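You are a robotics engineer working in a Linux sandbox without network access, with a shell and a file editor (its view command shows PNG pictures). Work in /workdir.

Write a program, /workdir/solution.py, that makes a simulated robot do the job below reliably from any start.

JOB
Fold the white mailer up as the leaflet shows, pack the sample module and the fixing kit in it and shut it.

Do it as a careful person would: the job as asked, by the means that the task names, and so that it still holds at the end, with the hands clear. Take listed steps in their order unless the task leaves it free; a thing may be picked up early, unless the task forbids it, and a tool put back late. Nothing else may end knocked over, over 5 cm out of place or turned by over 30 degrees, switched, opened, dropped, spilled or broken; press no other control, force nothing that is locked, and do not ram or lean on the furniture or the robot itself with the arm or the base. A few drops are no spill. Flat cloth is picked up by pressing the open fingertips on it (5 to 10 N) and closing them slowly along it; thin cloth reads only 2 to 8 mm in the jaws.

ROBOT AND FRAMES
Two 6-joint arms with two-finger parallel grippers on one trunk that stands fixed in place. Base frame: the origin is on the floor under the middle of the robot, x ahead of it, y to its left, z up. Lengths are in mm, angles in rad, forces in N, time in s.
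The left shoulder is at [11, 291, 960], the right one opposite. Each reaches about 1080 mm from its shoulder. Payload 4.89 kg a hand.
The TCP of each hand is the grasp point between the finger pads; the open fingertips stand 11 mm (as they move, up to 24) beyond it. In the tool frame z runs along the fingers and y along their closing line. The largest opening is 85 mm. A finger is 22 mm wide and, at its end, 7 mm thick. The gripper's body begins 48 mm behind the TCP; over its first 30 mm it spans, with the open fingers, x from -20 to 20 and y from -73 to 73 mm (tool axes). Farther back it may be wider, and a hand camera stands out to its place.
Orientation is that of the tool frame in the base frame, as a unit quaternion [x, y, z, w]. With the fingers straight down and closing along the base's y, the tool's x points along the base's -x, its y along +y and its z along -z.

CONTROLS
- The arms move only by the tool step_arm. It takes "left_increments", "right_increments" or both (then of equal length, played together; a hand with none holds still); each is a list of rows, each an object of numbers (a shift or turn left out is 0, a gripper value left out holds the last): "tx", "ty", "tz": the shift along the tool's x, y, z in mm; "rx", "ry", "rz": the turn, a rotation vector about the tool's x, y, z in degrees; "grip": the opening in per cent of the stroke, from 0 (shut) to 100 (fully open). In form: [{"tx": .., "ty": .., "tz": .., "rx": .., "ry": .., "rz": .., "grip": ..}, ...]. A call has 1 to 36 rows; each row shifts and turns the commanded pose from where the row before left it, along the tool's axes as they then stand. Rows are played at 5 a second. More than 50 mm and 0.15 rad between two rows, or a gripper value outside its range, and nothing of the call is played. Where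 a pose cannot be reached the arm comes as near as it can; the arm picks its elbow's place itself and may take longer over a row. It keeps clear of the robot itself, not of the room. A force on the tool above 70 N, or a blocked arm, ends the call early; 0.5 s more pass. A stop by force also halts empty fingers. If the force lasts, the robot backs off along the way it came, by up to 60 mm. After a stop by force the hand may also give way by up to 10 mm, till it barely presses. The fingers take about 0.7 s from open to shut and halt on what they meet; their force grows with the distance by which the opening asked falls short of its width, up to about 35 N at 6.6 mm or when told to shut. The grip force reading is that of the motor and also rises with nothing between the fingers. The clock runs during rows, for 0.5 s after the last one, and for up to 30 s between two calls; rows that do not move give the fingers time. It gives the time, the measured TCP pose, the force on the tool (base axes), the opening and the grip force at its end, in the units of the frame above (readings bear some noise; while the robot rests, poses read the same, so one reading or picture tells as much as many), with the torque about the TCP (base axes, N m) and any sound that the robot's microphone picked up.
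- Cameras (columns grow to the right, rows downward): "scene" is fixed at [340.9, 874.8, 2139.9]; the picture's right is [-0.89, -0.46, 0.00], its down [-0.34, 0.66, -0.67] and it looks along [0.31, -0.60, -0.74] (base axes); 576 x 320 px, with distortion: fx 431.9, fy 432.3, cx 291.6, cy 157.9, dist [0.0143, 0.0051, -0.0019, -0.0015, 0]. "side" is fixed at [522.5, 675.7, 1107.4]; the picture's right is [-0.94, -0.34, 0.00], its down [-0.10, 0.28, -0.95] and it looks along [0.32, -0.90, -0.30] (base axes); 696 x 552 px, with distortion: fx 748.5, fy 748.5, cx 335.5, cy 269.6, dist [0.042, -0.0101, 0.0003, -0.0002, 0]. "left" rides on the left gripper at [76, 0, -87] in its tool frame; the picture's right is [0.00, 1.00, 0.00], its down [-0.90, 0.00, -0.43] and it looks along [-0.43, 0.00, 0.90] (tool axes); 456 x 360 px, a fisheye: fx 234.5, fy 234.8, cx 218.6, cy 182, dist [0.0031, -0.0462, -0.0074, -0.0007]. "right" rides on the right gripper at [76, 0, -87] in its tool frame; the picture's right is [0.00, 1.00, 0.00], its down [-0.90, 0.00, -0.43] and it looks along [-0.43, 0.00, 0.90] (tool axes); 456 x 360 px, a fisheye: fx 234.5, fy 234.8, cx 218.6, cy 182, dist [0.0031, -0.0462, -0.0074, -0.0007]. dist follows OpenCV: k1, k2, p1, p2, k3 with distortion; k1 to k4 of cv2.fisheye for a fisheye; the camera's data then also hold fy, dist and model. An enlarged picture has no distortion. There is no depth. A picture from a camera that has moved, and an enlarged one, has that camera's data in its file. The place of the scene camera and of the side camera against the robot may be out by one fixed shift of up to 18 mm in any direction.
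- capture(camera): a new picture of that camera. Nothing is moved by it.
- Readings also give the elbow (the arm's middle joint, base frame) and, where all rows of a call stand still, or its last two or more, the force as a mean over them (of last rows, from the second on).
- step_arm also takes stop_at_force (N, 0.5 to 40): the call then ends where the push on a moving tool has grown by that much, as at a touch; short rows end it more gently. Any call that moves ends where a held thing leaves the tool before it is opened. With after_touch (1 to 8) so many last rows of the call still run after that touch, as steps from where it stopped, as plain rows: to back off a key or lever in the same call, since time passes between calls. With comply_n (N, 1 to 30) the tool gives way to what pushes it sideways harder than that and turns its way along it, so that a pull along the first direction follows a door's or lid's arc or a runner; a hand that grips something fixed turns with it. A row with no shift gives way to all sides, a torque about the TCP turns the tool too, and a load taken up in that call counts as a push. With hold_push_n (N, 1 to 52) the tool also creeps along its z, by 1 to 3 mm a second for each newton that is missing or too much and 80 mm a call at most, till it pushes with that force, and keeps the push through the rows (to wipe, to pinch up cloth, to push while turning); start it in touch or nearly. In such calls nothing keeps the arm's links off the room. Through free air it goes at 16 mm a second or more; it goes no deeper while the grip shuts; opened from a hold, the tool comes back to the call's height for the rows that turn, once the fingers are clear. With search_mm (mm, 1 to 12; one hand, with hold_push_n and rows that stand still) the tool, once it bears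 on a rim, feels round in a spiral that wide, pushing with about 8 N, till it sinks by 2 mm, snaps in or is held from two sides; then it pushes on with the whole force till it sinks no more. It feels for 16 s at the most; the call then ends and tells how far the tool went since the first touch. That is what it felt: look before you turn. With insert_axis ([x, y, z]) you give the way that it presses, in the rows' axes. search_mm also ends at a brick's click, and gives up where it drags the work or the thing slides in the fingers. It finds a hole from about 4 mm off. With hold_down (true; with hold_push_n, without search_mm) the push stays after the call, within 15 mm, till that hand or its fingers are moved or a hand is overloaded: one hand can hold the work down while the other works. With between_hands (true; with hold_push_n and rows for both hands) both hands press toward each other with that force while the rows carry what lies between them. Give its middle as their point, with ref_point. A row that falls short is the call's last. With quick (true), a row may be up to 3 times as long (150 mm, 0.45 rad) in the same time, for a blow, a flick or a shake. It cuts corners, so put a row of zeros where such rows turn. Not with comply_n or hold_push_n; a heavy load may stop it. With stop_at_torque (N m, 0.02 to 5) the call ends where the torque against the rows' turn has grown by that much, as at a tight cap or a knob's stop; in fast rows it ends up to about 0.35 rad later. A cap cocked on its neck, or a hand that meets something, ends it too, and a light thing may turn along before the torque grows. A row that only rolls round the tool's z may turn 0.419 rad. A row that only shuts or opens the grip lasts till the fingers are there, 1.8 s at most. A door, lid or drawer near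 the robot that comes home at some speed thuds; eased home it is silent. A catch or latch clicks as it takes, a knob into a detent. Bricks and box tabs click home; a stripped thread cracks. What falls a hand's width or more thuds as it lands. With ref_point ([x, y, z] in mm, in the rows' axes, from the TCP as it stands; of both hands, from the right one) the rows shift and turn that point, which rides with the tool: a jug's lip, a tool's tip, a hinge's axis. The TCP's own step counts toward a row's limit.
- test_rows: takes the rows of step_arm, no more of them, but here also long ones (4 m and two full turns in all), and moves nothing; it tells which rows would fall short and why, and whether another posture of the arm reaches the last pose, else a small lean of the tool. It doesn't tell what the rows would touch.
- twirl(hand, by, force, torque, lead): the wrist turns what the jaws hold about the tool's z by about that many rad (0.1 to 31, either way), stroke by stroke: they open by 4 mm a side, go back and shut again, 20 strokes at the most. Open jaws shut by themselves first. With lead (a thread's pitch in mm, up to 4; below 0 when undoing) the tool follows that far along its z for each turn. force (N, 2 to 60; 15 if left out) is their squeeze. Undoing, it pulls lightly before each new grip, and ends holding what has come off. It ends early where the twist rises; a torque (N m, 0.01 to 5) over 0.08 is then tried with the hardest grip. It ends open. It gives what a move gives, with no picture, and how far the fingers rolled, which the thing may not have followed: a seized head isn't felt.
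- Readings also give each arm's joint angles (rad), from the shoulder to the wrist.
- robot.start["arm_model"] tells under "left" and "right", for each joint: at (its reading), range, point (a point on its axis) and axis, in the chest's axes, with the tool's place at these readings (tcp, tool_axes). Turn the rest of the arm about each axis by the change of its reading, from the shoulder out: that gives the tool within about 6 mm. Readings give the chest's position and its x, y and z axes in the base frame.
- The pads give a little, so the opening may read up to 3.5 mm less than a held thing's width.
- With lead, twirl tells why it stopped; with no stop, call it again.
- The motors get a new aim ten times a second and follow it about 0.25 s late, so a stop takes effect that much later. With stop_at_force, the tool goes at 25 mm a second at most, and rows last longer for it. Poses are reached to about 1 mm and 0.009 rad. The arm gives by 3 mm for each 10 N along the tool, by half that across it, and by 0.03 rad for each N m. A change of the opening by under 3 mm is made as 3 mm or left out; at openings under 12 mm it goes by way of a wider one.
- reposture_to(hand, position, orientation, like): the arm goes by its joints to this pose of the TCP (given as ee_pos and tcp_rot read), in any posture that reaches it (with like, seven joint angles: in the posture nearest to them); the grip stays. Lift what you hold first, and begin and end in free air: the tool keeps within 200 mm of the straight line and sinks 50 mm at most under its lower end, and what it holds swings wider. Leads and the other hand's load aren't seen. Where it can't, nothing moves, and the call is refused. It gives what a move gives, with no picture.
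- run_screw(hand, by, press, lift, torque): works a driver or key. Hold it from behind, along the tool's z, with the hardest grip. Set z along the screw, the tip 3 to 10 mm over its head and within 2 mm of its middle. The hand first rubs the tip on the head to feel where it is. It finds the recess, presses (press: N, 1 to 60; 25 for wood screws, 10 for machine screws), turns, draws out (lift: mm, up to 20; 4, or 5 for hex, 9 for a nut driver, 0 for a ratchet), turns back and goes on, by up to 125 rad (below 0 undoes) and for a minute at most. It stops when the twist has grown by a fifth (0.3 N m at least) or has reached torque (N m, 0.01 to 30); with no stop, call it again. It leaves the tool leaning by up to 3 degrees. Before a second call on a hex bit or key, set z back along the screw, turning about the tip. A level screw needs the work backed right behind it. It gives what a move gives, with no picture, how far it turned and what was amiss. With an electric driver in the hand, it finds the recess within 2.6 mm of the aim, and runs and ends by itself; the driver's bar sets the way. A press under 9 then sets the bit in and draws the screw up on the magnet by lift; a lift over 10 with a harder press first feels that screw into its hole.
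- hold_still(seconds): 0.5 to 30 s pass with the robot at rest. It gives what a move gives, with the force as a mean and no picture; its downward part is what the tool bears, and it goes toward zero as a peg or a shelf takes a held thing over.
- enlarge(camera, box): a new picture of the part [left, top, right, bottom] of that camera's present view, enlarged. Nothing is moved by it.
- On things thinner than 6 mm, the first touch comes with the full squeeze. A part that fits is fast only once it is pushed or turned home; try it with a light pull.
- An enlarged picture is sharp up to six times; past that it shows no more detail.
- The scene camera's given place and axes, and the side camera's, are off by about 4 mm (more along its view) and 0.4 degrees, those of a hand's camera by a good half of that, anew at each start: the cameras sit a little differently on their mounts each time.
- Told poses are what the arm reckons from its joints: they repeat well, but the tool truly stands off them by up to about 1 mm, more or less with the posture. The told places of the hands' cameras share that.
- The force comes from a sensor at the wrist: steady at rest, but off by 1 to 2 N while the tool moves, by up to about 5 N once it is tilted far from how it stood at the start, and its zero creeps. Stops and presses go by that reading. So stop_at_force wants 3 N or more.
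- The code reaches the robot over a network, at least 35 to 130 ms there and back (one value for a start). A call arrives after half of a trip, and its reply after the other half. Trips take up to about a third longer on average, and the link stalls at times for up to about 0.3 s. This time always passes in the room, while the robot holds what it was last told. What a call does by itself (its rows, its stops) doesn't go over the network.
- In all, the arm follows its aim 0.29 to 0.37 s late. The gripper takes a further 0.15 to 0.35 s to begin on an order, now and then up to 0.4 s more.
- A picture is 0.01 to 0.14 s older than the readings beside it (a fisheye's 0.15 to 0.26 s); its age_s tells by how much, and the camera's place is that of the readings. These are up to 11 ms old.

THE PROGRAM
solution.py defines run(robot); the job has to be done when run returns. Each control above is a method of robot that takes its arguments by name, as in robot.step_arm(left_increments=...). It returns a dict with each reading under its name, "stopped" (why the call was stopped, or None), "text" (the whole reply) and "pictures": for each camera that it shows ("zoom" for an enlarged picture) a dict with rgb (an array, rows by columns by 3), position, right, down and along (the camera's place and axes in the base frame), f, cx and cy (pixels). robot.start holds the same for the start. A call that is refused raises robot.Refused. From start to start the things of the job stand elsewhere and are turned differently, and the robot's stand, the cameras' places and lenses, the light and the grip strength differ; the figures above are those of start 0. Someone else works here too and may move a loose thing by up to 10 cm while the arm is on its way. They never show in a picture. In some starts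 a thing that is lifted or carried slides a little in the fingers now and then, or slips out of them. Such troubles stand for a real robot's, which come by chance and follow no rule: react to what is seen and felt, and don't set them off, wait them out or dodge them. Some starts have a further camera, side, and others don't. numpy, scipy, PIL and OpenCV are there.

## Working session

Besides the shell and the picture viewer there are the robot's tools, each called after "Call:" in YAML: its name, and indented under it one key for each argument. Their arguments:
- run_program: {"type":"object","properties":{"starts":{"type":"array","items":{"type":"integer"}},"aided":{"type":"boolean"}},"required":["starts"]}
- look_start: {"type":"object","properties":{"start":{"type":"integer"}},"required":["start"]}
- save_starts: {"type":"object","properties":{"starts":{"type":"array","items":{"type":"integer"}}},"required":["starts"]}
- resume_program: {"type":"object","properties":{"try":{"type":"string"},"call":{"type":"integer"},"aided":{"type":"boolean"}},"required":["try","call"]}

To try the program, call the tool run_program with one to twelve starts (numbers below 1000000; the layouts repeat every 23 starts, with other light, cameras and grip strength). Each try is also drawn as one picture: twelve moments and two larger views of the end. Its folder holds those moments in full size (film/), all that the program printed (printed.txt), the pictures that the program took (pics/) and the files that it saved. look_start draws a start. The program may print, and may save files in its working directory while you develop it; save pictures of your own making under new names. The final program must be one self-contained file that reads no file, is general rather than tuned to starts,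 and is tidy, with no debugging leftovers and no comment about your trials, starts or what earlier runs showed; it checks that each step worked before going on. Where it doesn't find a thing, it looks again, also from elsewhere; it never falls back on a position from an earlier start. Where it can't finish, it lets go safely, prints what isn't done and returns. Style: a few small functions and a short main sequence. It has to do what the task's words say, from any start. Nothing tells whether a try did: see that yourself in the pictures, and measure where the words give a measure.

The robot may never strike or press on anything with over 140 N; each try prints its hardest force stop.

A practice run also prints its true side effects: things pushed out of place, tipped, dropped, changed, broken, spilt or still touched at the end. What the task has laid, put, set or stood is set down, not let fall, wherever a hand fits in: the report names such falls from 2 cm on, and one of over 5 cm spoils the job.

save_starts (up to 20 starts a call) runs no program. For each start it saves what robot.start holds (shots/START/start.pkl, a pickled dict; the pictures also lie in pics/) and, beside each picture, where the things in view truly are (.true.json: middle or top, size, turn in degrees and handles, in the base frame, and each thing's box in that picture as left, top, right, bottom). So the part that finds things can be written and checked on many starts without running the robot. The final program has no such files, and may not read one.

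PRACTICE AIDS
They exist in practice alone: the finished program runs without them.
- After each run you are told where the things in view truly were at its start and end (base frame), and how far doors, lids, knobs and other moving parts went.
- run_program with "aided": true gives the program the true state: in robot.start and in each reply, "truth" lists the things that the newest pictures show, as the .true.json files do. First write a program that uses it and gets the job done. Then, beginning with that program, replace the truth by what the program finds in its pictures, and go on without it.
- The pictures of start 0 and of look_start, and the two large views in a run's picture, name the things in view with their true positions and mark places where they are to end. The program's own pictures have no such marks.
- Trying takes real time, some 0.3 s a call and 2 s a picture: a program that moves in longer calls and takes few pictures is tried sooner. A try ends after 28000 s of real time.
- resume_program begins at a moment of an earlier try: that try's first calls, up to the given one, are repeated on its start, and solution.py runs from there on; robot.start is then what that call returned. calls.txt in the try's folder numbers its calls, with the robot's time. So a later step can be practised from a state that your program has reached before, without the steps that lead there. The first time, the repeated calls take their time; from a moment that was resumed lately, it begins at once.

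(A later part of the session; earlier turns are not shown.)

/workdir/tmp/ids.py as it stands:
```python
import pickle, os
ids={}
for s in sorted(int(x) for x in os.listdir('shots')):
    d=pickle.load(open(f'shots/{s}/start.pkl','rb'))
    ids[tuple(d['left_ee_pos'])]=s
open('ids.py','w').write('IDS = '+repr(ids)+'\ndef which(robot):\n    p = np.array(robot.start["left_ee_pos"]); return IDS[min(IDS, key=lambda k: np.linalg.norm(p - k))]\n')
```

```bash
cd /workdir; ls; ls src exp; wc -l src/*.py; cat mk.sh; cat src/a_base.py
```

```text
exp
fake.py
ids.py
lib.py
mk.sh
model.py
pics
runs
shots
solution.py
src
src_ok037
start0
tmp
exp:
e1.py
e10.py
e11.py
e12.py
e13.py
e14.py
e15.py
e16.py
e17.py
e18.py
e2.py
e3.py
e4.py
e5.py
e6.py
e7.py
e8.py
e9.py

src:
a_base.py
d_push.py
dev.py
e_fold.py
f_pack.py
g_lid.py
  164 src/a_base.py
   99 src/d_push.py
   58 src/dev.py
  224 src/e_fold.py
   50 src/f_pack.py
   85 src/g_lid.py
  680 total
#!/bin/bash
cd /workdir; cat src/[a-z]_*.py src/dev.py ids.py "$@" > solution.py; python3 -c "import ast;ast.parse(open('solution.py').read())"
import re
from collections import namedtuple

import cv2
import numpy as np
from scipy.spatial.transform import Rotation

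HANDS = ("left", "right")
OTHER = {"left": "right", "right": "left"}
SIDE = {"left": 1, "right": -1}
UP = np.array([0.0, 0.0, 1.0])

# A pose of a hand: the point between its fingertips, its tool axes and its opening.
Pose = namedtuple("Pose", "tip axes width")


class Trouble(Exception):
    """A step did not work."""


def unit(vector):
    return np.asarray(vector, float) / np.linalg.norm(vector)


def cos(degrees):
    return np.cos(np.radians(degrees))


def sin(degrees):
    return np.sin(np.radians(degrees))


def wrap(degrees):
    return (degrees + 180) % 360 - 180


def finger_length(width):
    """How far the fingertips stand beyond the TCP at this opening."""
    return np.sqrt(57.5**2 - (width / 2 - 5.7) ** 2) - 33


def shifted(pose, by):
    return pose._replace(tip=pose.tip + by)


def drawn_back(pose, distance):
    return shifted(pose, -distance * pose.axes[:, 2])


class Frame:
    """A place, turned about the vertical by yaw and then about its own second axis by roll."""

    def __init__(self, origin, yaw, roll=0):
        self.origin, self.yaw = np.array(origin, float), wrap(yaw)
        self.axes = Rotation.from_euler("ZY", (yaw, roll), degrees=True).as_matrix()

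    def point(self, *local):
        return self.origin + self.axes @ local

    def pose(self, tip, wrist, camera, width=0):
        """The fingertips at tip, the wrist and the camera in the given directions from them."""
        z = -unit(self.axes @ wrist)
        y = unit(np.cross(z, self.axes @ camera))
        return Pose(self.point(*tip), np.column_stack([np.cross(y, z), y, z]), width)


ROOM = Frame((0, 0, 0), 0)


def between(start, end, step, turn):
    """Poses on the straight way to end, at most step mm and turn degrees apart."""
    spin = Rotation.from_matrix(start.axes.T @ end.axes).as_rotvec()
    count = int(max(np.linalg.norm(end.tip - start.tip) / step, np.degrees(np.linalg.norm(spin)) / turn)) + 1
    return [Pose(start.tip + part * (end.tip - start.tip), start.axes @ Rotation.from_rotvec(part * spin).as_matrix(),
                 start.width + part * (end.width - start.width)) for part in np.arange(1, count + 1) / count]


class Arms:
    """Moves the hands through poses and keeps the newest readings."""

    def __init__(self, robot):
        self.robot, self.reading = robot, robot.start
        self.aim = {hand: self.pose(hand) for hand in HANDS}

    def call(self, control, **arguments):
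        reply = getattr(self.robot, control)(**arguments)
        if "left_ee_pos" in reply:
            self.reading = reply
        return reply

    def width(self, hand):
        return self.reading[hand + "_grip_width"]

    def force(self, hand):
        return np.array(self.reading[hand + "_ft_force"])

    def pose(self, hand, width=None):
        """The measured pose, as it would be at the given opening."""
        width = min(85, self.width(hand)) if width is None else width
        axes = Rotation.from_quat(self.reading[hand + "_tcp_rot"]).as_matrix()
        return Pose(self.reading[hand + "_ee_pos"] + finger_length(width) * axes[:, 2], axes, width)

    def rows(self, hand, poses):
        rows = []
        for pose in poses:
            last = self.aim[hand]
            shift = drawn_back(pose, finger_length(pose.width)).tip - drawn_back(last, finger_length(last.width)).tip
            spin = Rotation.from_matrix(last.axes.T @ pose.axes).as_rotvec(degrees=True)
            row = dict(zip(("tx", "ty", "tz", "rx", "ry", "rz"), map(float, [*last.axes.T @ shift, *spin])))
            if pose.width != last.width:
                row["grip"] = float(pose.width / 0.85)
            rows.append(row)
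            self.aim[hand] = pose
        return rows

    def play(self, paths, **options):
        """Plays one pose a row. Tells whether a touch that was asked for ended the call."""
        count = max(map(len, paths.values()))
        paths = {hand: path + path[-1:] * (count - len(path)) for hand, path in paths.items()}
        first = 0
        while first < count:
            rows = {hand + "_increments": self.rows(hand, path[first:first + 36]) for hand, path in paths.items()}
            stopped = self.call("step_arm", **rows, **options)["stopped"]
            for hand in paths:
                self.follow(hand, stopped or "hold_push_n" in options)
            if not stopped:
                first += 36
            elif "as was asked" in stopped:
                return True
            elif "left the tool" in stopped:
                first += min(int(re.search(r"row (\d+)", stopped)[1]), count - first - 1, 36) or 1
            else:
                raise Trouble(stopped)
        return False

    def follow(self, hand, interrupted):
        """Takes the measured pose as the aim where the robot has done so, or where the free hand is off its aim."""
        aim = self.aim[hand]
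        now = self.pose(hand, aim.width)
        off = np.linalg.norm(now.tip - aim.tip) + 40 * np.linalg.norm(now.axes - aim.axes)
        if interrupted or off > 20 or off > 3.5 and np.linalg.norm(self.force(hand)) < 5:
            self.aim[hand] = now
        if off > 20 and not interrupted:
            raise Trouble(f"the {hand} hand did not get to where it was sent")

    def path(self, hand, poses, step=38, turn=8):
        path = [self.aim[hand]]
        for pose in poses:
            path += between(path[-1], pose, step, turn)
        return path[1:]

    def move(self, hand, *poses, step=38, turn=8, **options):
        return self.play({hand: self.path(hand, poses, step, turn)}, **options)

    def move_both(self, **poses):
        self.play({hand: self.path(hand, poses[hand]) for hand in poses})


def upright(tip, width=0):
    return ROOM.pose(tip, UP, (-1, 0, 0), width)


def resting(hand, room, width=0):
    return upright((room.edge - 70, WORK_Y + 330 * SIDE[hand], room.top + 290), width)
```

```bash
cd /workdir; cat src/d_push.py; cat src/e_fold.py
```

```text
# ---------------------------------------------------------------- sliding the flat blank

SHOULDERS = {"left": 60 + 420j, "right": 60 - 420j}
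REACH = 885
WORK_Y = -100
BLANK_WEIGHT_AT, BLANK_SPREAD = 55j, 145
# Inner corners of the outline, as u + v * 1j: where a fingertip sits in each, and the way that it opens.
NOOKS = [(155 + 66j, 45), (155 - 66j, -45), (128 + 122j, 5), (95 + 229j, 35)]
NOOKS += [(-place.conjugate(), 180 - way) for place, way in NOOKS]
EXTREMES = np.array([235 + 50j, 235 - 50j, 143 - 110j, 143 + 197j, 75 + 282j])
EXTREMES = np.r_[EXTREMES, -EXTREMES.conj()]


def spun(degrees):
    return np.exp(1j * np.radians(degrees))


def pushes(place, heading, edge):
    """What pushing in each nook would do to blanks at these places and headings (complex numbers).

    The axes of the results are: blank, nook, direction of the push, length of the push.
    """
    place, heading = (np.reshape(value, (-1, 1, 1, 1)) for value in (place, heading))
    nook = np.array([nook for nook, _ in NOOKS])[:, None, None]
    force = -spun(np.array([way for _, way in NOOKS])[:, None, None] + np.linspace(-50, 50, 9)[:, None])
    arm = nook - BLANK_WEIGHT_AT
    rate = (arm.conj() * force).imag / BLANK_SPREAD**2 + 1e-9
    turn = np.exp(1j * rate * np.arange(0, 330, 15) / abs(force + 1j * rate * arm))
    weight = place + heading * (BLANK_WEIGHT_AT + force * (turn - 1) / (1j * rate))
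    heading = heading * turn
    place = weight - heading * BLANK_WEIGHT_AT
    finger = place + heading * nook
    depth = np.max([np.where(point.imag < -150, point.real, 0) for point in (place + heading * e for e in EXTREMES)], 0)
    safe = (weight.real > np.minimum(edge + 50, weight.real[..., :1] - 1)) & (depth <= np.maximum(edge + 300, depth[..., :1] + 3))
    safe &= finger.real > edge + 25
    allowed = [np.logical_and.accumulate(safe & (abs(finger - SHOULDERS[hand]) < REACH), -1) for hand in HANDS]
    return place, heading, finger, allowed


def lid_misfit(place, heading, edge, spare):
    """By how many mm the blank misses lying with a corner of its lid over the table's edge, with some to spare."""
    side = np.sign(heading.real)
    corner = (place + heading * (-side * 41 + 255j)).real
    weight = (place + heading * BLANK_WEIGHT_AT).real
    slant = np.degrees(np.arctan2(heading.imag, abs(heading.real)))
    misses = (corner - edge + 12, edge + 35 - weight, 3 * (abs(slant - 25) - 20), (abs(place.imag - WORK_Y) - 90) / 2)
    return sum(np.maximum(miss + spare, 0) for miss in misses)


def plan_push(box, edge):
    """The hand, the nook and the fingertip's way for the first of up to two pushes that bring the blank there."""
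    place, heading, finger, allowed = pushes(complex(*box.origin[:2]), spun(box.yaw), edge)
    options = np.argwhere((allowed[0] | allowed[1])[0, ..., 1:]) + (0, 0, 1)
    if not len(options):
        raise Trouble("the blank is out of reach")
    costs = []
    for nook, way, length in options:
        first = place[0, nook, way, length], heading[0, nook, way, length]
        places, headings, _, further = pushes(*first, edge)
        second = np.where(further[0] | further[1], lid_misfit(places, headings, edge, 25), 1e3) + 0.6 * np.arange(places.shape[-1])
        costs.append(0.5 * length + min(lid_misfit(*first, edge, 25), second.min() + 20))
    nook, way, length = options[np.argmin(costs)]
    track = finger[0, nook, way, :length + 1]
    hand = min(HANDS, key=lambda hand: abs(track - SHOULDERS[hand]).max())
    start = track[0] + 16 * spun(box.yaw + NOOKS[nook][1])
    return hand, np.r_[start, track], (place[0, nook, way, length], np.angle(heading[0, nook, way, length], deg=True))


def push_along(arms, room, hand, track):
    """Draws the shut fingertips along the mat. They bear on it lightly, else they would climb onto the card."""
    start = upright((track[0].real, track[0].imag, room.top))
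    arms.move(hand, shifted(start, 120 * UP), shifted(start, 8 * UP))
    unloaded = arms.force(hand)[2]
    arms.move(hand, shifted(start, -8 * UP), step=2, stop_at_force=4)
    mat = arms.aim[hand].tip[2]
    height = mat - 2
    arms.move(hand, shifted(arms.aim[hand], -2 * UP))
    for first in range(1, len(track), 4):
        way = [upright((point.real, point.imag, height)) for point in track[first:first + 4]]
        if arms.move(hand, *way, step=8, stop_at_force=20) or arms.pose(hand).tip[2] > mat + 2:
            break
        height += np.clip((arms.force(hand)[2] - unloaded - 6) / 3, -1, 1)
    note(arms, f"pushed z={arms.pose(hand).tip[2] - mat:.1f} {hand} {first}/{len(track)}", hand)
    arms.move(hand, shifted(arms.aim[hand], 10 * UP), step=5)
    arms.move(hand, shifted(arms.aim[hand], 140 * UP), resting(hand, room))


def slide_to_edge(arms, room):
    """Pushes the blank by its inner corners till a corner of its lid lies over the table's edge."""
    for _ in range(6):
        box = find_box(arms, room, FLAT)
        if lid_misfit(complex(*box.origin[:2]), spun(box.yaw), room.edge, 0) == 0:
            return box
        hand, track, plan = plan_push(box, room.edge)
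        note(arms, f"plan {plan[0]:.0f} {plan[1]:.0f}")
        push_along(arms, room, hand, track)
    raise Trouble("the blank could not be slid to the table's edge")


# ---------------------------------------------------------------- folding the tray

FLAT = {}


def hold_down(arms, hand, pose):
    """Presses the fingertips on the card at pose and leaves them pressing."""
    arms.move(hand, drawn_back(pose, 110), shifted(pose, 5 * UP))
    arms.play({hand: [arms.aim[hand]] * 7}, hold_push_n=20, hold_down=True, insert_axis=list(pose.axes.T @ -UP))
    if arms.force(hand)[2] < 10:
        raise Trouble("the hand found nothing to hold down")


def let_up(arms, hand, room, *by_way_of):
    pose = shifted(arms.aim[hand], 12 * UP)
    arms.move(hand, pose, drawn_back(pose, 130), *by_way_of, resting(hand, room))


def base_hold(box, hand):
    """Where a hand holds the floor of the box down, clear of the lid and of the other hand's side."""
    return box.pose((-55 * SIDE[hand], 27, 8), (-1.1 * SIDE[hand], -0.1, 1), (0, -1, 0))


def behind_wall(crease, along, angle, radius, slope):
    """The shut fingers against the outer face of a wall that is raised by angle, the hand rising at slope."""
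    gap = 1.4 + 11 * abs(cos(angle - slope))
    tip = (radius * cos(angle) + gap * sin(angle), along, 1.5 + radius * sin(angle) - gap * cos(angle))
    return crease.pose(tip, (cos(slope), 0, sin(slope)), (sin(slope), 0, -cos(slope)))


def sweep(crease, keys):
    """Poses along the arc through keys of (along, angle, radius, slope)."""
    poses = []
    for start, end in zip(keys, keys[1:]):
        count = int(max(abs(end[1] - start[1]) / 6, abs(end[2] - start[2]) / 16)) + 1
        poses += [behind_wall(crease, *key) for key in np.linspace(start, end, count + 1)[1:]]
    return poses


def scoop(arms, hand, crease, under, length):
    """Brings the fingertips from above round the end of an overhanging flap to the pose under it."""
    outside = shifted(under, crease.axes[:, 0] * (length + 25 - (under.tip - crease.origin) @ crease.axes[:, 0]))
    arms.move(hand, shifted(outside, 130 * UP), outside)
    arms.move(hand, under, step=15)


def raise_back_wall(arms, room, box):
    near = -np.sign(cos(box.yaw))
    hand = "right" if near > 0 else "left"
    crease = Frame(box.point(0, 54, 0), box.yaw + 90)
    hold_down(arms, OTHER[hand], box.pose((0, -30, 9.6), (0, -sin(38), cos(38)), (0, -1, 0)))
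    keys = [(-55 * near, -3, 205, 26), (-55 * near, 45, 205, 26), (-35 * near, 75, 100, 40), (-10 * near, 126, 100, 88),
            (-10 * near, 132, 52, 88), (-10 * near, 152, 52, 88), (-10 * near, 120, 52, 82), (-10 * near, 70, 52, 35)]
    scoop(arms, hand, crease, behind_wall(crease, *keys[0]), 229)
    arms.move(hand, *sweep(crease, keys[:2])); note(arms, "45", hand)
    arms.move(hand, *sweep(crease, keys[1:3])); note(arms, "75", hand)
    arms.move(hand, *sweep(crease, keys[2:4])); note(arms, "126", hand)
    let_up(arms, OTHER[hand], room); note(arms, "free", hand)
    arms.move(hand, *sweep(crease, keys[3:6])); note(arms, "152", hand)
    arms.move(hand, *sweep(crease, keys[5:])); note(arms, "back", hand)
    arms.move(hand, drawn_back(arms.aim[hand], 120), resting(hand, room)); note(arms, "rest", hand)


def carry(arms, room, hand, box, goal, hold, lift):
    """Takes an upright wall by its faces at hold (u, v, z) and sets the box down at goal."""
    across = 1 if cos(box.yaw) + cos(goal.yaw) < 0 else -1
    here = box.pose(hold, UP, (across, 0, 0), 70)
    above = shifted(here, 90 * UP)
    arms.move(hand, shifted(above, (max(arms.aim[hand].tip[2] - above.tip[2], 0)) * UP), above, here)
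    arms.move(hand, here._replace(width=0))
    if not 1 < arms.width(hand) < 5:
        raise Trouble("the wall is not between the fingers")
    note(arms, "gripped", hand)
    frames = [Frame(box.origin + part * (goal.origin - box.origin), box.yaw + part * wrap(goal.yaw - box.yaw))
              for part in np.linspace(0, 1, 8)]
    way = [frame.pose(hold, UP, (across, 0, 0)) for frame in frames]
    arms.move(hand, *[shifted(pose, lift * UP) for pose in way]); note(arms, "carried", hand)
    arms.move(hand, way[-1], step=12)
    arms.move(hand, way[-1]._replace(width=70))
    clear = shifted(arms.aim[hand], max(60, 290 - hold[2]) * UP)
    arms.move(hand, clear, resting(hand, room)); note(arms, "set", hand)


def raise_front_wall(arms, room, box):
    crease = Frame(box.point(0, -54, 0), box.yaw - 90)
    hold_down(arms, "left", base_hold(box, "left"))
    keys = [(55, -10, 48, 30), (55, 70, 50, 30), (55, 124, 50, 55), (45, 152, 50, 72), (45, 120, 50, 60), (45, 65, 50, 35)]
    scoop(arms, "right", crease, behind_wall(crease, *keys[0]), 65)
    arms.move("right", *sweep(crease, keys[:3])); note(arms, "124", "right")
    arms.move("right", *sweep(crease, keys[2:4])); note(arms, "176", "right")
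    arms.call("hold_still", seconds=4)
    arms.move("right", *sweep(crease, keys[3:])); note(arms, "back", "right")
    arms.move("right", drawn_back(arms.aim["right"], 60))
    note(arms, "rest", "right")


def slanted(room, hand):
    """Where the box has the end of this hand's side over the table's edge."""
    return Frame((room.edge + 70, WORK_Y, room.top), -90 + 25 * SIDE[hand])


def workplace(room):
    return Frame((room.edge + 115, WORK_Y, room.top), -90)


def front_hold(box, hand, width=0, lean=15):
    """Where a hand takes the front wall by its faces, away from the other hand's side."""
    along = np.array((0, -sin(lean), cos(lean)))
    return box.pose((-45 * SIDE[hand], -54, 1.5) + 14 * along, along - (0.2 * SIDE[hand], 0, 0), (-SIDE[hand], 0, 0), width)


def take_front_wall(arms, hand, box, lean=15):
    here = drawn_back(front_hold(box, hand, 60, lean), 7)
    arms.move(hand, shifted(drawn_back(here, 80), 110 * UP), drawn_back(here, 80), here)
    arms.move(hand, front_hold(box, hand, 0, lean))
    if not 1 < arms.width(hand) < 5:
        raise Trouble("the front wall is not between the fingers")
    note(arms, "gripped", hand)


def let_go(arms, hand, *onward):
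    arms.move(hand, drawn_back(arms.aim[hand]._replace(width=44), 3))
    arms.move(hand, drawn_back(arms.aim[hand], 90), *onward)


def from_side(box, hand, tip, slope, width=0, swing=0):
    """The hand at its own side of the box, rising at slope. The first figure of tip counts outward from the middle."""
    side = -SIDE[hand]
    wrist = (side * cos(slope) * cos(swing), cos(slope) * sin(swing), sin(slope))
    return box.pose((side * tip[0], *tip[1:]), wrist, (side * sin(swing), -cos(swing), 0), width)


def beside(box, hand):
    return from_side(box, hand, (215, -60, 170), 45)


def fold_round(arms, hand, box, crease, end, gap, seconds=0):
    """Pushes a flap with an upright crease round onto its panel, so that it springs back square.

    The panel is at the front (end -1) or the back (end 1). The fingertips stop gap short of it.
    """
    track = [(75, -45, 0), (34, -45, 0), (34, -5, 0), (26, 15, 0), (12, 28, 3), (-5, 33, 6), (-22, 32, 9), (-30, gap + 5, 10),
             (-34, gap, 10), (-25, gap + 10, 10), (-5, 37, 6), (25, 39, 0), (75, 39, 0)]
    poses = [from_side(box, hand, np.add(crease, (out, -end * inward, 0)), 32, swing=-end * swing) for out, inward, swing in track]
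    arms.move(hand, poses[0])
    arms.move(hand, *poses[1:9], *[poses[8]] * round(5 * seconds), step=12); note(arms, "folded", hand)
    arms.move(hand, *poses[9:], step=20); note(arms, "left", hand)


def leading_finger(box, hand, out, along, height, slope, width):
    """The hand with the inner face of its inner finger's tip at a place measured from the side wall's foot."""
    return from_side(box, hand, (98 + out + width / 2 * sin(slope), along, height - width / 2 * cos(slope)), slope, width)


def raise_side_wall(arms, hand, box):
    """The other hand, which has the front wall, tips the box so that this one gets under its side wall."""
    holder, side = OTHER[hand], -SIDE[hand]
    tipped = Frame(box.point(-3 * side, 0, 32), box.yaw, -11 * side)
    keys = [(175, 14), (112, 14), (108, 32), (96, 58), (76, 83), (50, 99), (22, 107), (-6, 108), (40, 100), (80, 75), (105, 48), (160, 55)]
    poses = [leading_finger(box, hand, out, -15, height, 40, 0) for out, height in keys]
    arms.move(hand, shifted(poses[0], 40 * UP), poses[0])
    arms.move(holder, front_hold(tipped, holder), turn=4); note(arms, "tipped", holder)
    arms.move(hand, poses[1], step=20)
    arms.move(holder, front_hold(box, holder), turn=4); note(arms, "level", holder)
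    arms.move(hand, *poses[2:8], step=14); note(arms, "up", hand)
    arms.move(hand, *poses[8:], beside(box, hand), step=30); note(arms, "off", hand)


def right_back_wall(arms, hand, box):
    """Pushes the lid forward by its wing, so that the back wall stands as upright as it will."""
    track = [(195, 40, 150), (195, 150, 115), (112, 150, 115), (112, 45, 120), (112, 85, 120), (195, 85, 140)]
    poses = [from_side(box, hand, tip, 30) for tip in track]
    arms.move(hand, *poses[:3])
    arms.move(hand, poses[3], step=18); note(arms, "nudged", hand)
    arms.move(hand, *poses[4:], beside(box, hand)); note(arms, "off", hand)


def roll_side_wall(arms, hand, box):
    lift = [(150, -15, 55, 40, 0), (100, -15, 55, 40, 0), (75, -15, 82, 40, 0), (50, -15, 98, 40, 24), (25, -15, 107, 40, 48)]
    over = [(5, -10, 110, 45, 48), (-18, -5, 105, 55, 48), (-36, -5, 92, 65, 48)]
    down = [(-43, -5, 72, 75, 48), (-44, -5, 55, 85, 48), (-43, -5, 36, 90, 48)]
    lift, over, down = ([leading_finger(box, hand, *key) for key in keys] for keys in (lift, over, down))
    arms.move(hand, beside(box, hand), lift[0])
    arms.move(hand, *lift[1:], step=14); note(arms, "84", hand)
    arms.move(hand, *over, step=10); note(arms, "over", hand)
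    arms.move(hand, *down, step=8); note(arms, "down", hand)
    arms.move(hand, leading_finger(box, hand, -28, -5, 15, 90, 31), step=4); note(arms, "31", hand)
    arms.move(hand, leading_finger(box, hand, -14, -5, 19, 90, 17), step=3); note(arms, "17", hand)
    arms.move(hand, from_side(box, hand, (95, -5, 22), 90, 12), step=1); note(arms, "12", hand)
    arms.move(hand, from_side(box, hand, (95, -5, 20), 90, 8.5)); note(arms, "pinch", hand)
    arms.move(hand, from_side(box, hand, (93, -5, 22), 90, 30))
    arms.move(hand, drawn_back(arms.aim[hand], 130)); note(arms, "up", hand)


def hand_over(arms, hand, box, lean=15):
    """This hand takes the front wall and the other one lets go of it."""
    take_front_wall(arms, hand, box, lean)
    let_go(arms, OTHER[hand], shifted(beside(box, OTHER[hand]), 40 * UP))


def fold_ears(arms, hand, box):
    arms.move(hand, beside(box, hand))
    for end in (-1, 1):
        fold_round(arms, hand, box, (95, 59 * end, 22), end, 17.5)


def fold_sides(arms, room, found):
    box = workplace(room)
    take_front_wall(arms, "left", found)
    arms.move("left", shifted(arms.aim["left"], 6 * UP), shifted(front_hold(box, "left"), 6 * UP), front_hold(box, "left"), step=20, turn=5)
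    note(arms, "moved", "left")
    fold_ears(arms, "right", box)
    hand_over(arms, "right", box)
    fold_ears(arms, "left", box)
    raise_side_wall(arms, "left", box)
    hand_over(arms, "left", box)
    raise_side_wall(arms, "right", box)
    arms.move("left", front_hold(box, "left", lean=0), turn=4); note(arms, "square", "left")
    right_back_wall(arms, "right", box)
    roll_side_wall(arms, "right", box)
    hand_over(arms, "right", box, lean=0)
    roll_side_wall(arms, "left", box)
```

```bash
cd /workdir; cat src/f_pack.py; cat src/g_lid.py; cat src/dev.py; cat ids.py 2>/dev/null | head -20; cat exp/e9.py; cat exp/e16.py; cat exp/e18.py
```

```text
# ---------------------------------------------------------------- packing

Item = namedtuple("Item", "name hand size")
MODULE = Item("sample module", "left", (142, 54, 24))
KIT = Item("fixing kit", "right", (80, 38, 18))


def lean_lid_back(arms, hand, box):
    """Bends the lid backward, out of the way of the hand that packs."""
    track = [(110, -10, 220), (50, 20, 150), (50, 70, 148), (50, 120, 120)]
    poses = [from_side(box, hand, tip, 40, swing=-45) for tip in track]
    arms.move(hand, *poses[:2])
    arms.move(hand, *poses[2:], *poses[-1:] * 10, step=15); note(arms, "leant", hand)
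    arms.move(hand, *poses[1::-1]); note(arms, "off", hand)


def item_hold(item, place, width, lean=0):
    """The hand across the item's width, near its top. The place's first axis points to the camera's side."""
    return place.pose((0, 0, item.size[2] - 10), (sin(lean), 0, cos(lean)), (1, 0, 0), width)


def pick(arms, room, item, place):
    hand, width = item.hand, item.size[1]
    toward_shoulder = np.angle(SHOULDERS[hand] - complex(*place.origin[:2]), deg=True)
    if cos(place.yaw - toward_shoulder + 20 * SIDE[hand]) < 0:
        place = Frame(place.origin, place.yaw + 180)
    here = item_hold(item, place, width + 26)
    arms.move(hand, shifted(here, 150 * UP), shifted(here, 25 * UP))
    arms.move(hand, here, step=12)
    arms.move(hand, here._replace(width=width - 6))
    note(arms, "gripped", hand)
    arms.move(hand, shifted(arms.aim[hand], 100 * UP))


def set_down(arms, item, place):
    hand, width = item.hand, item.size[1]
    there = item_hold(item, place, width - 6)
    arms.move(hand, shifted(there, (max(arms.aim[hand].tip[2] - there.tip[2], 70)) * UP)); note(arms, "above", hand)
    arms.move(hand, shifted(there, 14 * UP), step=15); note(arms, "low", hand)
    touched = arms.move(hand, shifted(there, -4 * UP), step=2, stop_at_force=4); note(arms, f"down {touched} {arms.pose(hand).tip - there.tip}", hand)
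    arms.move(hand, arms.aim[hand]._replace(width=width + 8))
    arms.move(hand, shifted(arms.aim[hand], 60 * UP), step=20); note(arms, "let go", hand)


def pack(arms, room, item, place, box, height):
    pick(arms, room, item, place)
    set_down(arms, item, Frame(box.point(0, 0, height), box.yaw + 90 + 90 * SIDE[item.hand]))
    arms.move(item.hand, shifted(arms.aim[item.hand], 120 * UP), resting(item.hand, room))


# ---------------------------------------------------------------- shutting the lid

def along_lid(angle):
    return np.array((0, -sin(angle), cos(angle)))


def lid_edge(lid):
    """The crease between the lid and the tuck flap, with the lid so many degrees forward of upright."""
    return np.array((0, 56, 66.5)) + 104.6 * along_lid(lid)


def flap_hold(box, hand, lid=0, flap=0, width=0, press=4):
    """Where a hand takes the tuck flap by its faces, pressing the box down through the lid."""
    along, aside = along_lid(lid + flap), np.array((-SIDE[hand], 0, 0))
    return box.pose(lid_edge(lid) - press * along_lid(lid) + 18 * along, along + {"left": 0.6, "right": 0.3}[hand] * aside, aside, width)


def take_flap(arms, hand, box):
    over = shifted(flap_hold(box, hand, width=85), box.axes @ (0, 30, -4))
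    arms.move(hand, shifted(over, 110 * UP), over)
    arms.move(hand, flap_hold(box, hand, press=0), step=6)
    if not 1 < arms.width(hand) < 5:
        raise Trouble("the tuck flap is not between the fingers")
    arms.move(hand, flap_hold(box, hand))
    note(arms, "flap", hand)


def fold_wing(arms, hand, box):
    arms.move(hand, from_side(box, hand, (215, 0, 200), 32))
    fold_round(arms, hand, box, (87, 56, 125), 1, 25, seconds=1)


def fold_flap(arms, hand, box):
    for start, end in (((0, 0), (-10, 95)), ((-10, 95), (33, 52))):
        arms.move(hand, *[flap_hold(box, hand, *angles) for angles in np.linspace(start, end, 16)])
        arms.call("hold_still", seconds=2); note(arms, "rolled", hand)
    arms.move(hand, flap_hold(box, hand, 20, 52, 40, press=0))
    arms.move(hand, drawn_back(arms.aim[hand], 90)); note(arms, "off", hand)


def astride(box, hand, back, front):
    """The hand with the inner edges of its two fingertips at these points."""
    return box.pose((back + front) / 2, np.cross((1, 0, 0), back - front), (-SIDE[hand], 0, 0), np.linalg.norm(back - front))


def on_lid(lid, reach):
    """A point of the lid's outer face, that far from the tuck flap's crease."""
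    return lid_edge(lid) - (0, 2, 0) - reach * along_lid(lid) + 1.4 * along_lid(lid - 90)


def on_flap(lid, flap):
    return lid_edge(lid) - (0, 2, 0) + 30 * along_lid(lid + flap) + 1.4 * along_lid(lid + flap - 90)


def shut_lid(arms, hand, box):
    """One fingertip on the lid and one on the tuck flap bring the flap in; then the first presses the lid home."""
    over = astride(box, hand, np.array((0, 58, 195)), np.array((0, 0, 195)))
    tuck = [astride(box, hand, np.array((0, 44, 158)), on_flap(20, 92))]
    tuck += [astride(box, hand, on_lid(lid, reach), on_flap(lid, flap))
             for lid, flap, reach in ((28, 102, 22), (38, 109, 27), (47, 113, 30), (55, 114, 30), (62, 112, 30), (69, 108, 30))]
    press = [astride(box, hand, on_lid(lid, 30), on_lid(lid, 30) - 60 * along_lid(-75)) for lid in (76, 84, 93)]
    arms.move(hand, shifted(over, 70 * UP), over)
    arms.move(hand, tuck[0], step=10); note(arms, "20,92", hand)
    arms.move(hand, *tuck[1:3], step=10, turn=6); note(arms, "38,109", hand)
    arms.move(hand, *tuck[3:5], step=8, turn=6); note(arms, "55,114", hand)
    arms.move(hand, *tuck[5:], step=6, turn=4); note(arms, "69,108", hand)
    arms.move(hand, *press, step=6, turn=4); note(arms, "93", hand)
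    arms.call("hold_still", seconds=6)
    arms.move(hand, shifted(arms.aim[hand], 15 * UP), step=4); note(arms, "eased", hand)
    arms.move(hand, shifted(arms.aim[hand], 130 * UP)); note(arms, "off", hand)


def close_box(arms, room, box):
    for hand in ("right", "left"):
        take_flap(arms, OTHER[hand], box)
        fold_wing(arms, hand, box)
        arms.move(hand, resting(hand, room))
        if hand == "right":
            let_go(arms, "left", resting("left", room))
    fold_flap(arms, "right", box)
    box = true_box(arms); note(arms, "look")
    shut_lid(arms, "right", box)
    arms.move("right", resting("right", room))


# ---- development only
import types
np.set_printoptions(precision=1, suppress=True, linewidth=160)
PARTS = dict(F='front wall', B='back wall', L='lid', T='tuck flap', lo='left outer wall', lt='left wall top', li='left inner wall', ro='right outer wall', rt='right wall top', ri='right inner wall', lfe='left front ear', rfe='right front ear', lbe='left back ear', rbe='right back ear', lw='left lid wing', rw='right lid wing')
TRUTH = {}; COUNT = [0]; SHOWN = {}; QUIET = [False]
_call = Arms.call
def _keep(self, reply):
    for t in reply.get('truth') or []: TRUTH[t['name'].replace('white mailer ', '')] = dict(t, clock=self.reading['clock'])
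def _logged(self, control, **kw):
    COUNT[0] += 1
    reply = _call(self, control, **kw); _keep(self, reply)
    extra = [e for e in reply['text'].split('chest axes')[-1].split('\n')[1:] if e and not e.startswith('stops so far') and 'as was asked' not in e] if 'chest axes' in reply['text'] else []
    if extra: print(f'   #{COUNT[0]} note:', ' | '.join(extra)[:200])
    return reply
Arms.call = _logged
def note(arms, tag, hand=None):
    if QUIET[0]: return
    out = []
    for k, n in PARTS.items():
        t = TRUTH.get(n)
        if t and abs(t['now'] - SHOWN.get(k, 0)) >= 1.5: SHOWN[k] = t['now']; out.append(f"{k}={t['now']:.0f}")
    m = TRUTH.get('white mailer')
    if m:
        s = '(%d,%d,%d;%d,%d)' % (*m['centre'], m['yaw'], m['tilt'])
        if s != SHOWN.get('box'): SHOWN['box'] = s; out.append(s)
    stale = [k for k, n in PARTS.items() if n in TRUTH and TRUTH[n]['clock'] != arms.reading['clock'] and abs(TRUTH[n]['now']) > 3]
    f = '' if hand is None else 'F=%d,%d,%d w=%.1f' % (*np.round(arms.force(hand)), arms.width(hand))
    print(f"#{COUNT[0]} {tag} {f}", *out, ('?' + ','.join(stale)) if stale else '')
def true_box(arms, room=None, shape=None):
    for cam in ('scene', 'side', 'left', 'right'):
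        try: arms.call('capture', camera=cam)
        except arms.robot.Refused: continue
        if TRUTH.get('white mailer', {}).get('clock') == arms.reading['clock']: break
    m = TRUTH['white mailer']
    return Frame((*m['centre'][:2], 740), m['yaw'])
def _project(pic, P):
    d = np.asarray(P, float) - pic['position']; x, y, z = d @ pic['right'], d @ pic['down'], d @ pic['along']
    k = pic.get('dist')
    if pic.get('model') == 'fisheye':
        r = np.hypot(x, y) + 1e-9; t = np.arctan2(r, z); s = t * (1 + k[0]*t**2 + k[1]*t**4 + k[2]*t**6 + k[3]*t**8) / r
    else: s = 1 / z
    return np.array([pic['f'] * x * s + pic['cx'], pic['f'] * y * s + pic['cy']])
SNAPS = []
def snap(arms, tag, point, radius=80, cams=('left', 'right')):
    for cam in cams:
        try: pic = arms.call('capture', camera=cam)['pictures'][cam]
        except arms.robot.Refused: continue
        c = _project(pic, point); r = pic['f'] * radius / np.linalg.norm(point - pic['position']); h, w = pic['rgb'].shape[:2]
        r = min(r, 150); c = np.clip(c, r, [w - r, h - r])
        z = arms.call('enlarge', camera=cam, box=[int(c[0] - r), int(c[1] - r), int(c[0] + r), int(c[1] + r)])['pictures']['zoom']
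        im = cv2.resize(np.ascontiguousarray(z['rgb'][..., ::-1]), (400, 400), interpolation=cv2.INTER_AREA)
        cv2.putText(im, f'{tag} {cam}', (4, 16), 0, .55, (0, 255, 255), 1); SNAPS.append(im)
    n = len(cams) if len(cams) > 2 else 4
    rows = [np.hstack((SNAPS[i:i + n] + [SNAPS[0] * 0] * n)[:n]) for i in range(0, len(SNAPS), n)]
    cv2.imwrite('snaps.png', np.vstack(rows))
def local(arms, hand, box): return np.round(box.axes.T @ (arms.pose(hand).tip - box.origin), 1)
IDS = {(593.4, 72.5, 1036.9): 0, (556.0, 68.9, 1079.4): 1, (551.3, 99.6, 991.4): 2, (558.0, 54.8, 1057.6): 3, (644.4, 56.9, 1005.7): 4, (533.5, 172.8, 1017.7): 5, (560.5, 5.2, 1039.3): 6, (556.9, 61.8, 1063.6): 7, (434.2, 512.1, 1068.1): 8, (599.7, 7.5, 1010.0): 9, (559.8, 28.5, 1048.3): 10, (558.8, -38.4, 976.1): 11, (641.3, 41.8, 972.3): 12, (621.6, 27.2, 1012.1): 13, (434.6, 533.1, 1051.0): 14, (594.9, 84.6, 1018.3): 15, (548.8, 114.1, 985.1): 16, (542.3, 142.2, 1068.4): 17, (645.3, 48.4, 988.2): 18, (540.8, 147.7, 1039.8): 19, (592.5, 73.3, 1010.6): 20, (645.0, 51.3, 974.1): 21, (560.7, -14.2, 1069.5): 22, (574.0, 147.3, 1051.6): 23, (543.0, 138.7, 1074.7): 24, (556.7, 65.2, 1066.7): 25, (641.1, 84.4, 981.4): 26, (550.9, 103.3, 1068.2): 27, (542.5, 143.7, 1047.0): 28, (627.4, -38.3, 981.1): 29, (559.1, 42.8, 1019.5): 30, (642.2, 74.7, 982.4): 31, (551.0, 104.5, 1044.7): 32, (561.0, 11.2, 1057.9): 33, (560.1, -13.9, 1000.7): 34, (557.2, 59.6, 1041.2): 35, (560.7, 21.4, 1016.0): 36, (558.0, 56.0, 1045.5): 37, (546.1, 126.5, 1033.3): 38, (642.6, 74.5, 1004.4): 39, (556.2, 70.5, 1077.3): 47, (557.7, 55.6, 1079.2): 70, (588.0, 117.7, 1017.9): 93, (553.4, 89.0, 1035.3): 116, (660.5, 167.0, 978.8): 139}
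def which(robot):
    p = np.array(robot.start["left_ee_pos"]); return IDS[min(IDS, key=lambda k: np.linalg.norm(p - k))]

find_box = true_box
def run(robot):
    arms = Arms(robot); room = types.SimpleNamespace(edge=605, top=740)
    try:
        arms.move_both(**{h: [resting(h, room)] for h in HANDS})
        box = slide_to_edge(arms, room); note(arms, 'at edge')
        raise_back_wall(arms, room, box)
        box = true_box(arms); note(arms, 'look')
        carry(arms, room, 'right', box, slanted(room, 'right'), (0, 40, 195), 30)
        box = true_box(arms); note(arms, 'look')
        raise_front_wall(arms, room, box)
        box = true_box(arms); note(arms, 'look')
        fold_side(arms, room, box, 'right')
        box = true_box(arms); note(arms, 'look')
    except Trouble as e:
        note(arms, f'TROUBLE {e}')
def run(robot):
    arms = Arms(robot); room = types.SimpleNamespace(edge=605, top=740)
    for h in HANDS: arms.aim[h] = arms.pose(h, 0)
    h = 'right'; box = Frame((675, -117, 740), 166); crease = Frame(box.point(0, 54, 0), box.yaw + 90)
    try:
        arms.call('hold_still', seconds=6); note(arms, 'held', h)
        arms.move(h, *sweep(crease, [(-10, 158, 52, 88), (-10, 120, 52, 82), (-10, 70, 52, 35)]))
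        arms.move(h, drawn_back(arms.aim[h], 120), resting(h, room))
        box = true_box(arms); note(arms, 'look')
        carry(arms, room, 'right', box, slanted(room, 'right'), (0, 50, 190), 35)
        box = true_box(arms); note(arms, 'look')
        raise_front_wall(arms, room, box)
        let_up(arms, 'left', room); arms.move('right', resting('right', room))
        box = true_box(arms); note(arms, 'look')
        fold_sides(arms, room, box); box = workplace(room); h = 'right'
        arms.move(h, leading_finger(box, h, -20, -5, 22, 90, 40)); note(arms, 'open', h)
        arms.move(h, drawn_back(arms.aim[h], 130)); note(arms, 'up', h)
    except Trouble as e:
        note(arms, f'TROUBLE {e}')
def true_item(arms, item):
    for cam in (item.hand, 'scene'):
        arms.call('capture', camera=cam)
    m = TRUTH[item.name]
    return Frame((*m['centre'][:2], 740), m['yaw'])
def where(arms, box):
    for cam in ('scene', 'side'): arms.call('capture', camera=cam)
    for i in (MODULE, KIT):
        m = TRUTH[i.name]; print(i.name, box.axes.T @ (m['centre'] - box.origin), m['yaw'], m['clock'] == arms.reading['clock'])
def run(robot):
    arms = Arms(robot); room = types.SimpleNamespace(edge=605, top=740)
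    box = workplace(room)
    try:
        h = 'left'
        top = from_side(box, h, (93, -5, 74), 90)
        arms.move(h, shifted(top, 40 * UP)); arms.move(h, top)
        for z in (68, 66, 64, 62, 60):
            arms.move(h, from_side(box, h, (93, -5, z), 90), step=2); SHOWN.pop('lt', 0); SHOWN.pop('li', 0); note(arms, f'{z} {local(arms, h, box)}', h)
        arms.call('hold_still', seconds=4)
        arms.move(h, shifted(top, 60 * UP)); SHOWN.pop('lt', 0); note(arms, 'up', h)
        lean_lid_back(arms, 'left', box)
        arms.move('left', resting('left', room)); let_go(arms, 'right', resting('right', room))
        for item, height in ((MODULE, 2.8), (KIT, 26.8)):
            box = true_box(arms); note(arms, 'look')
            pack(arms, room, item, true_item(arms, item), box, height)
        box = true_box(arms); note(arms, 'look'); where(arms, box)
        close_box(arms, room, box)
        arms.call('hold_still', seconds=10); note(arms, 'later')
        snap(arms, 'end', box.point(0, 0, 40), 130, ('side', 'scene'))
    except Trouble as e:
        note(arms, f'TROUBLE {e}')
```

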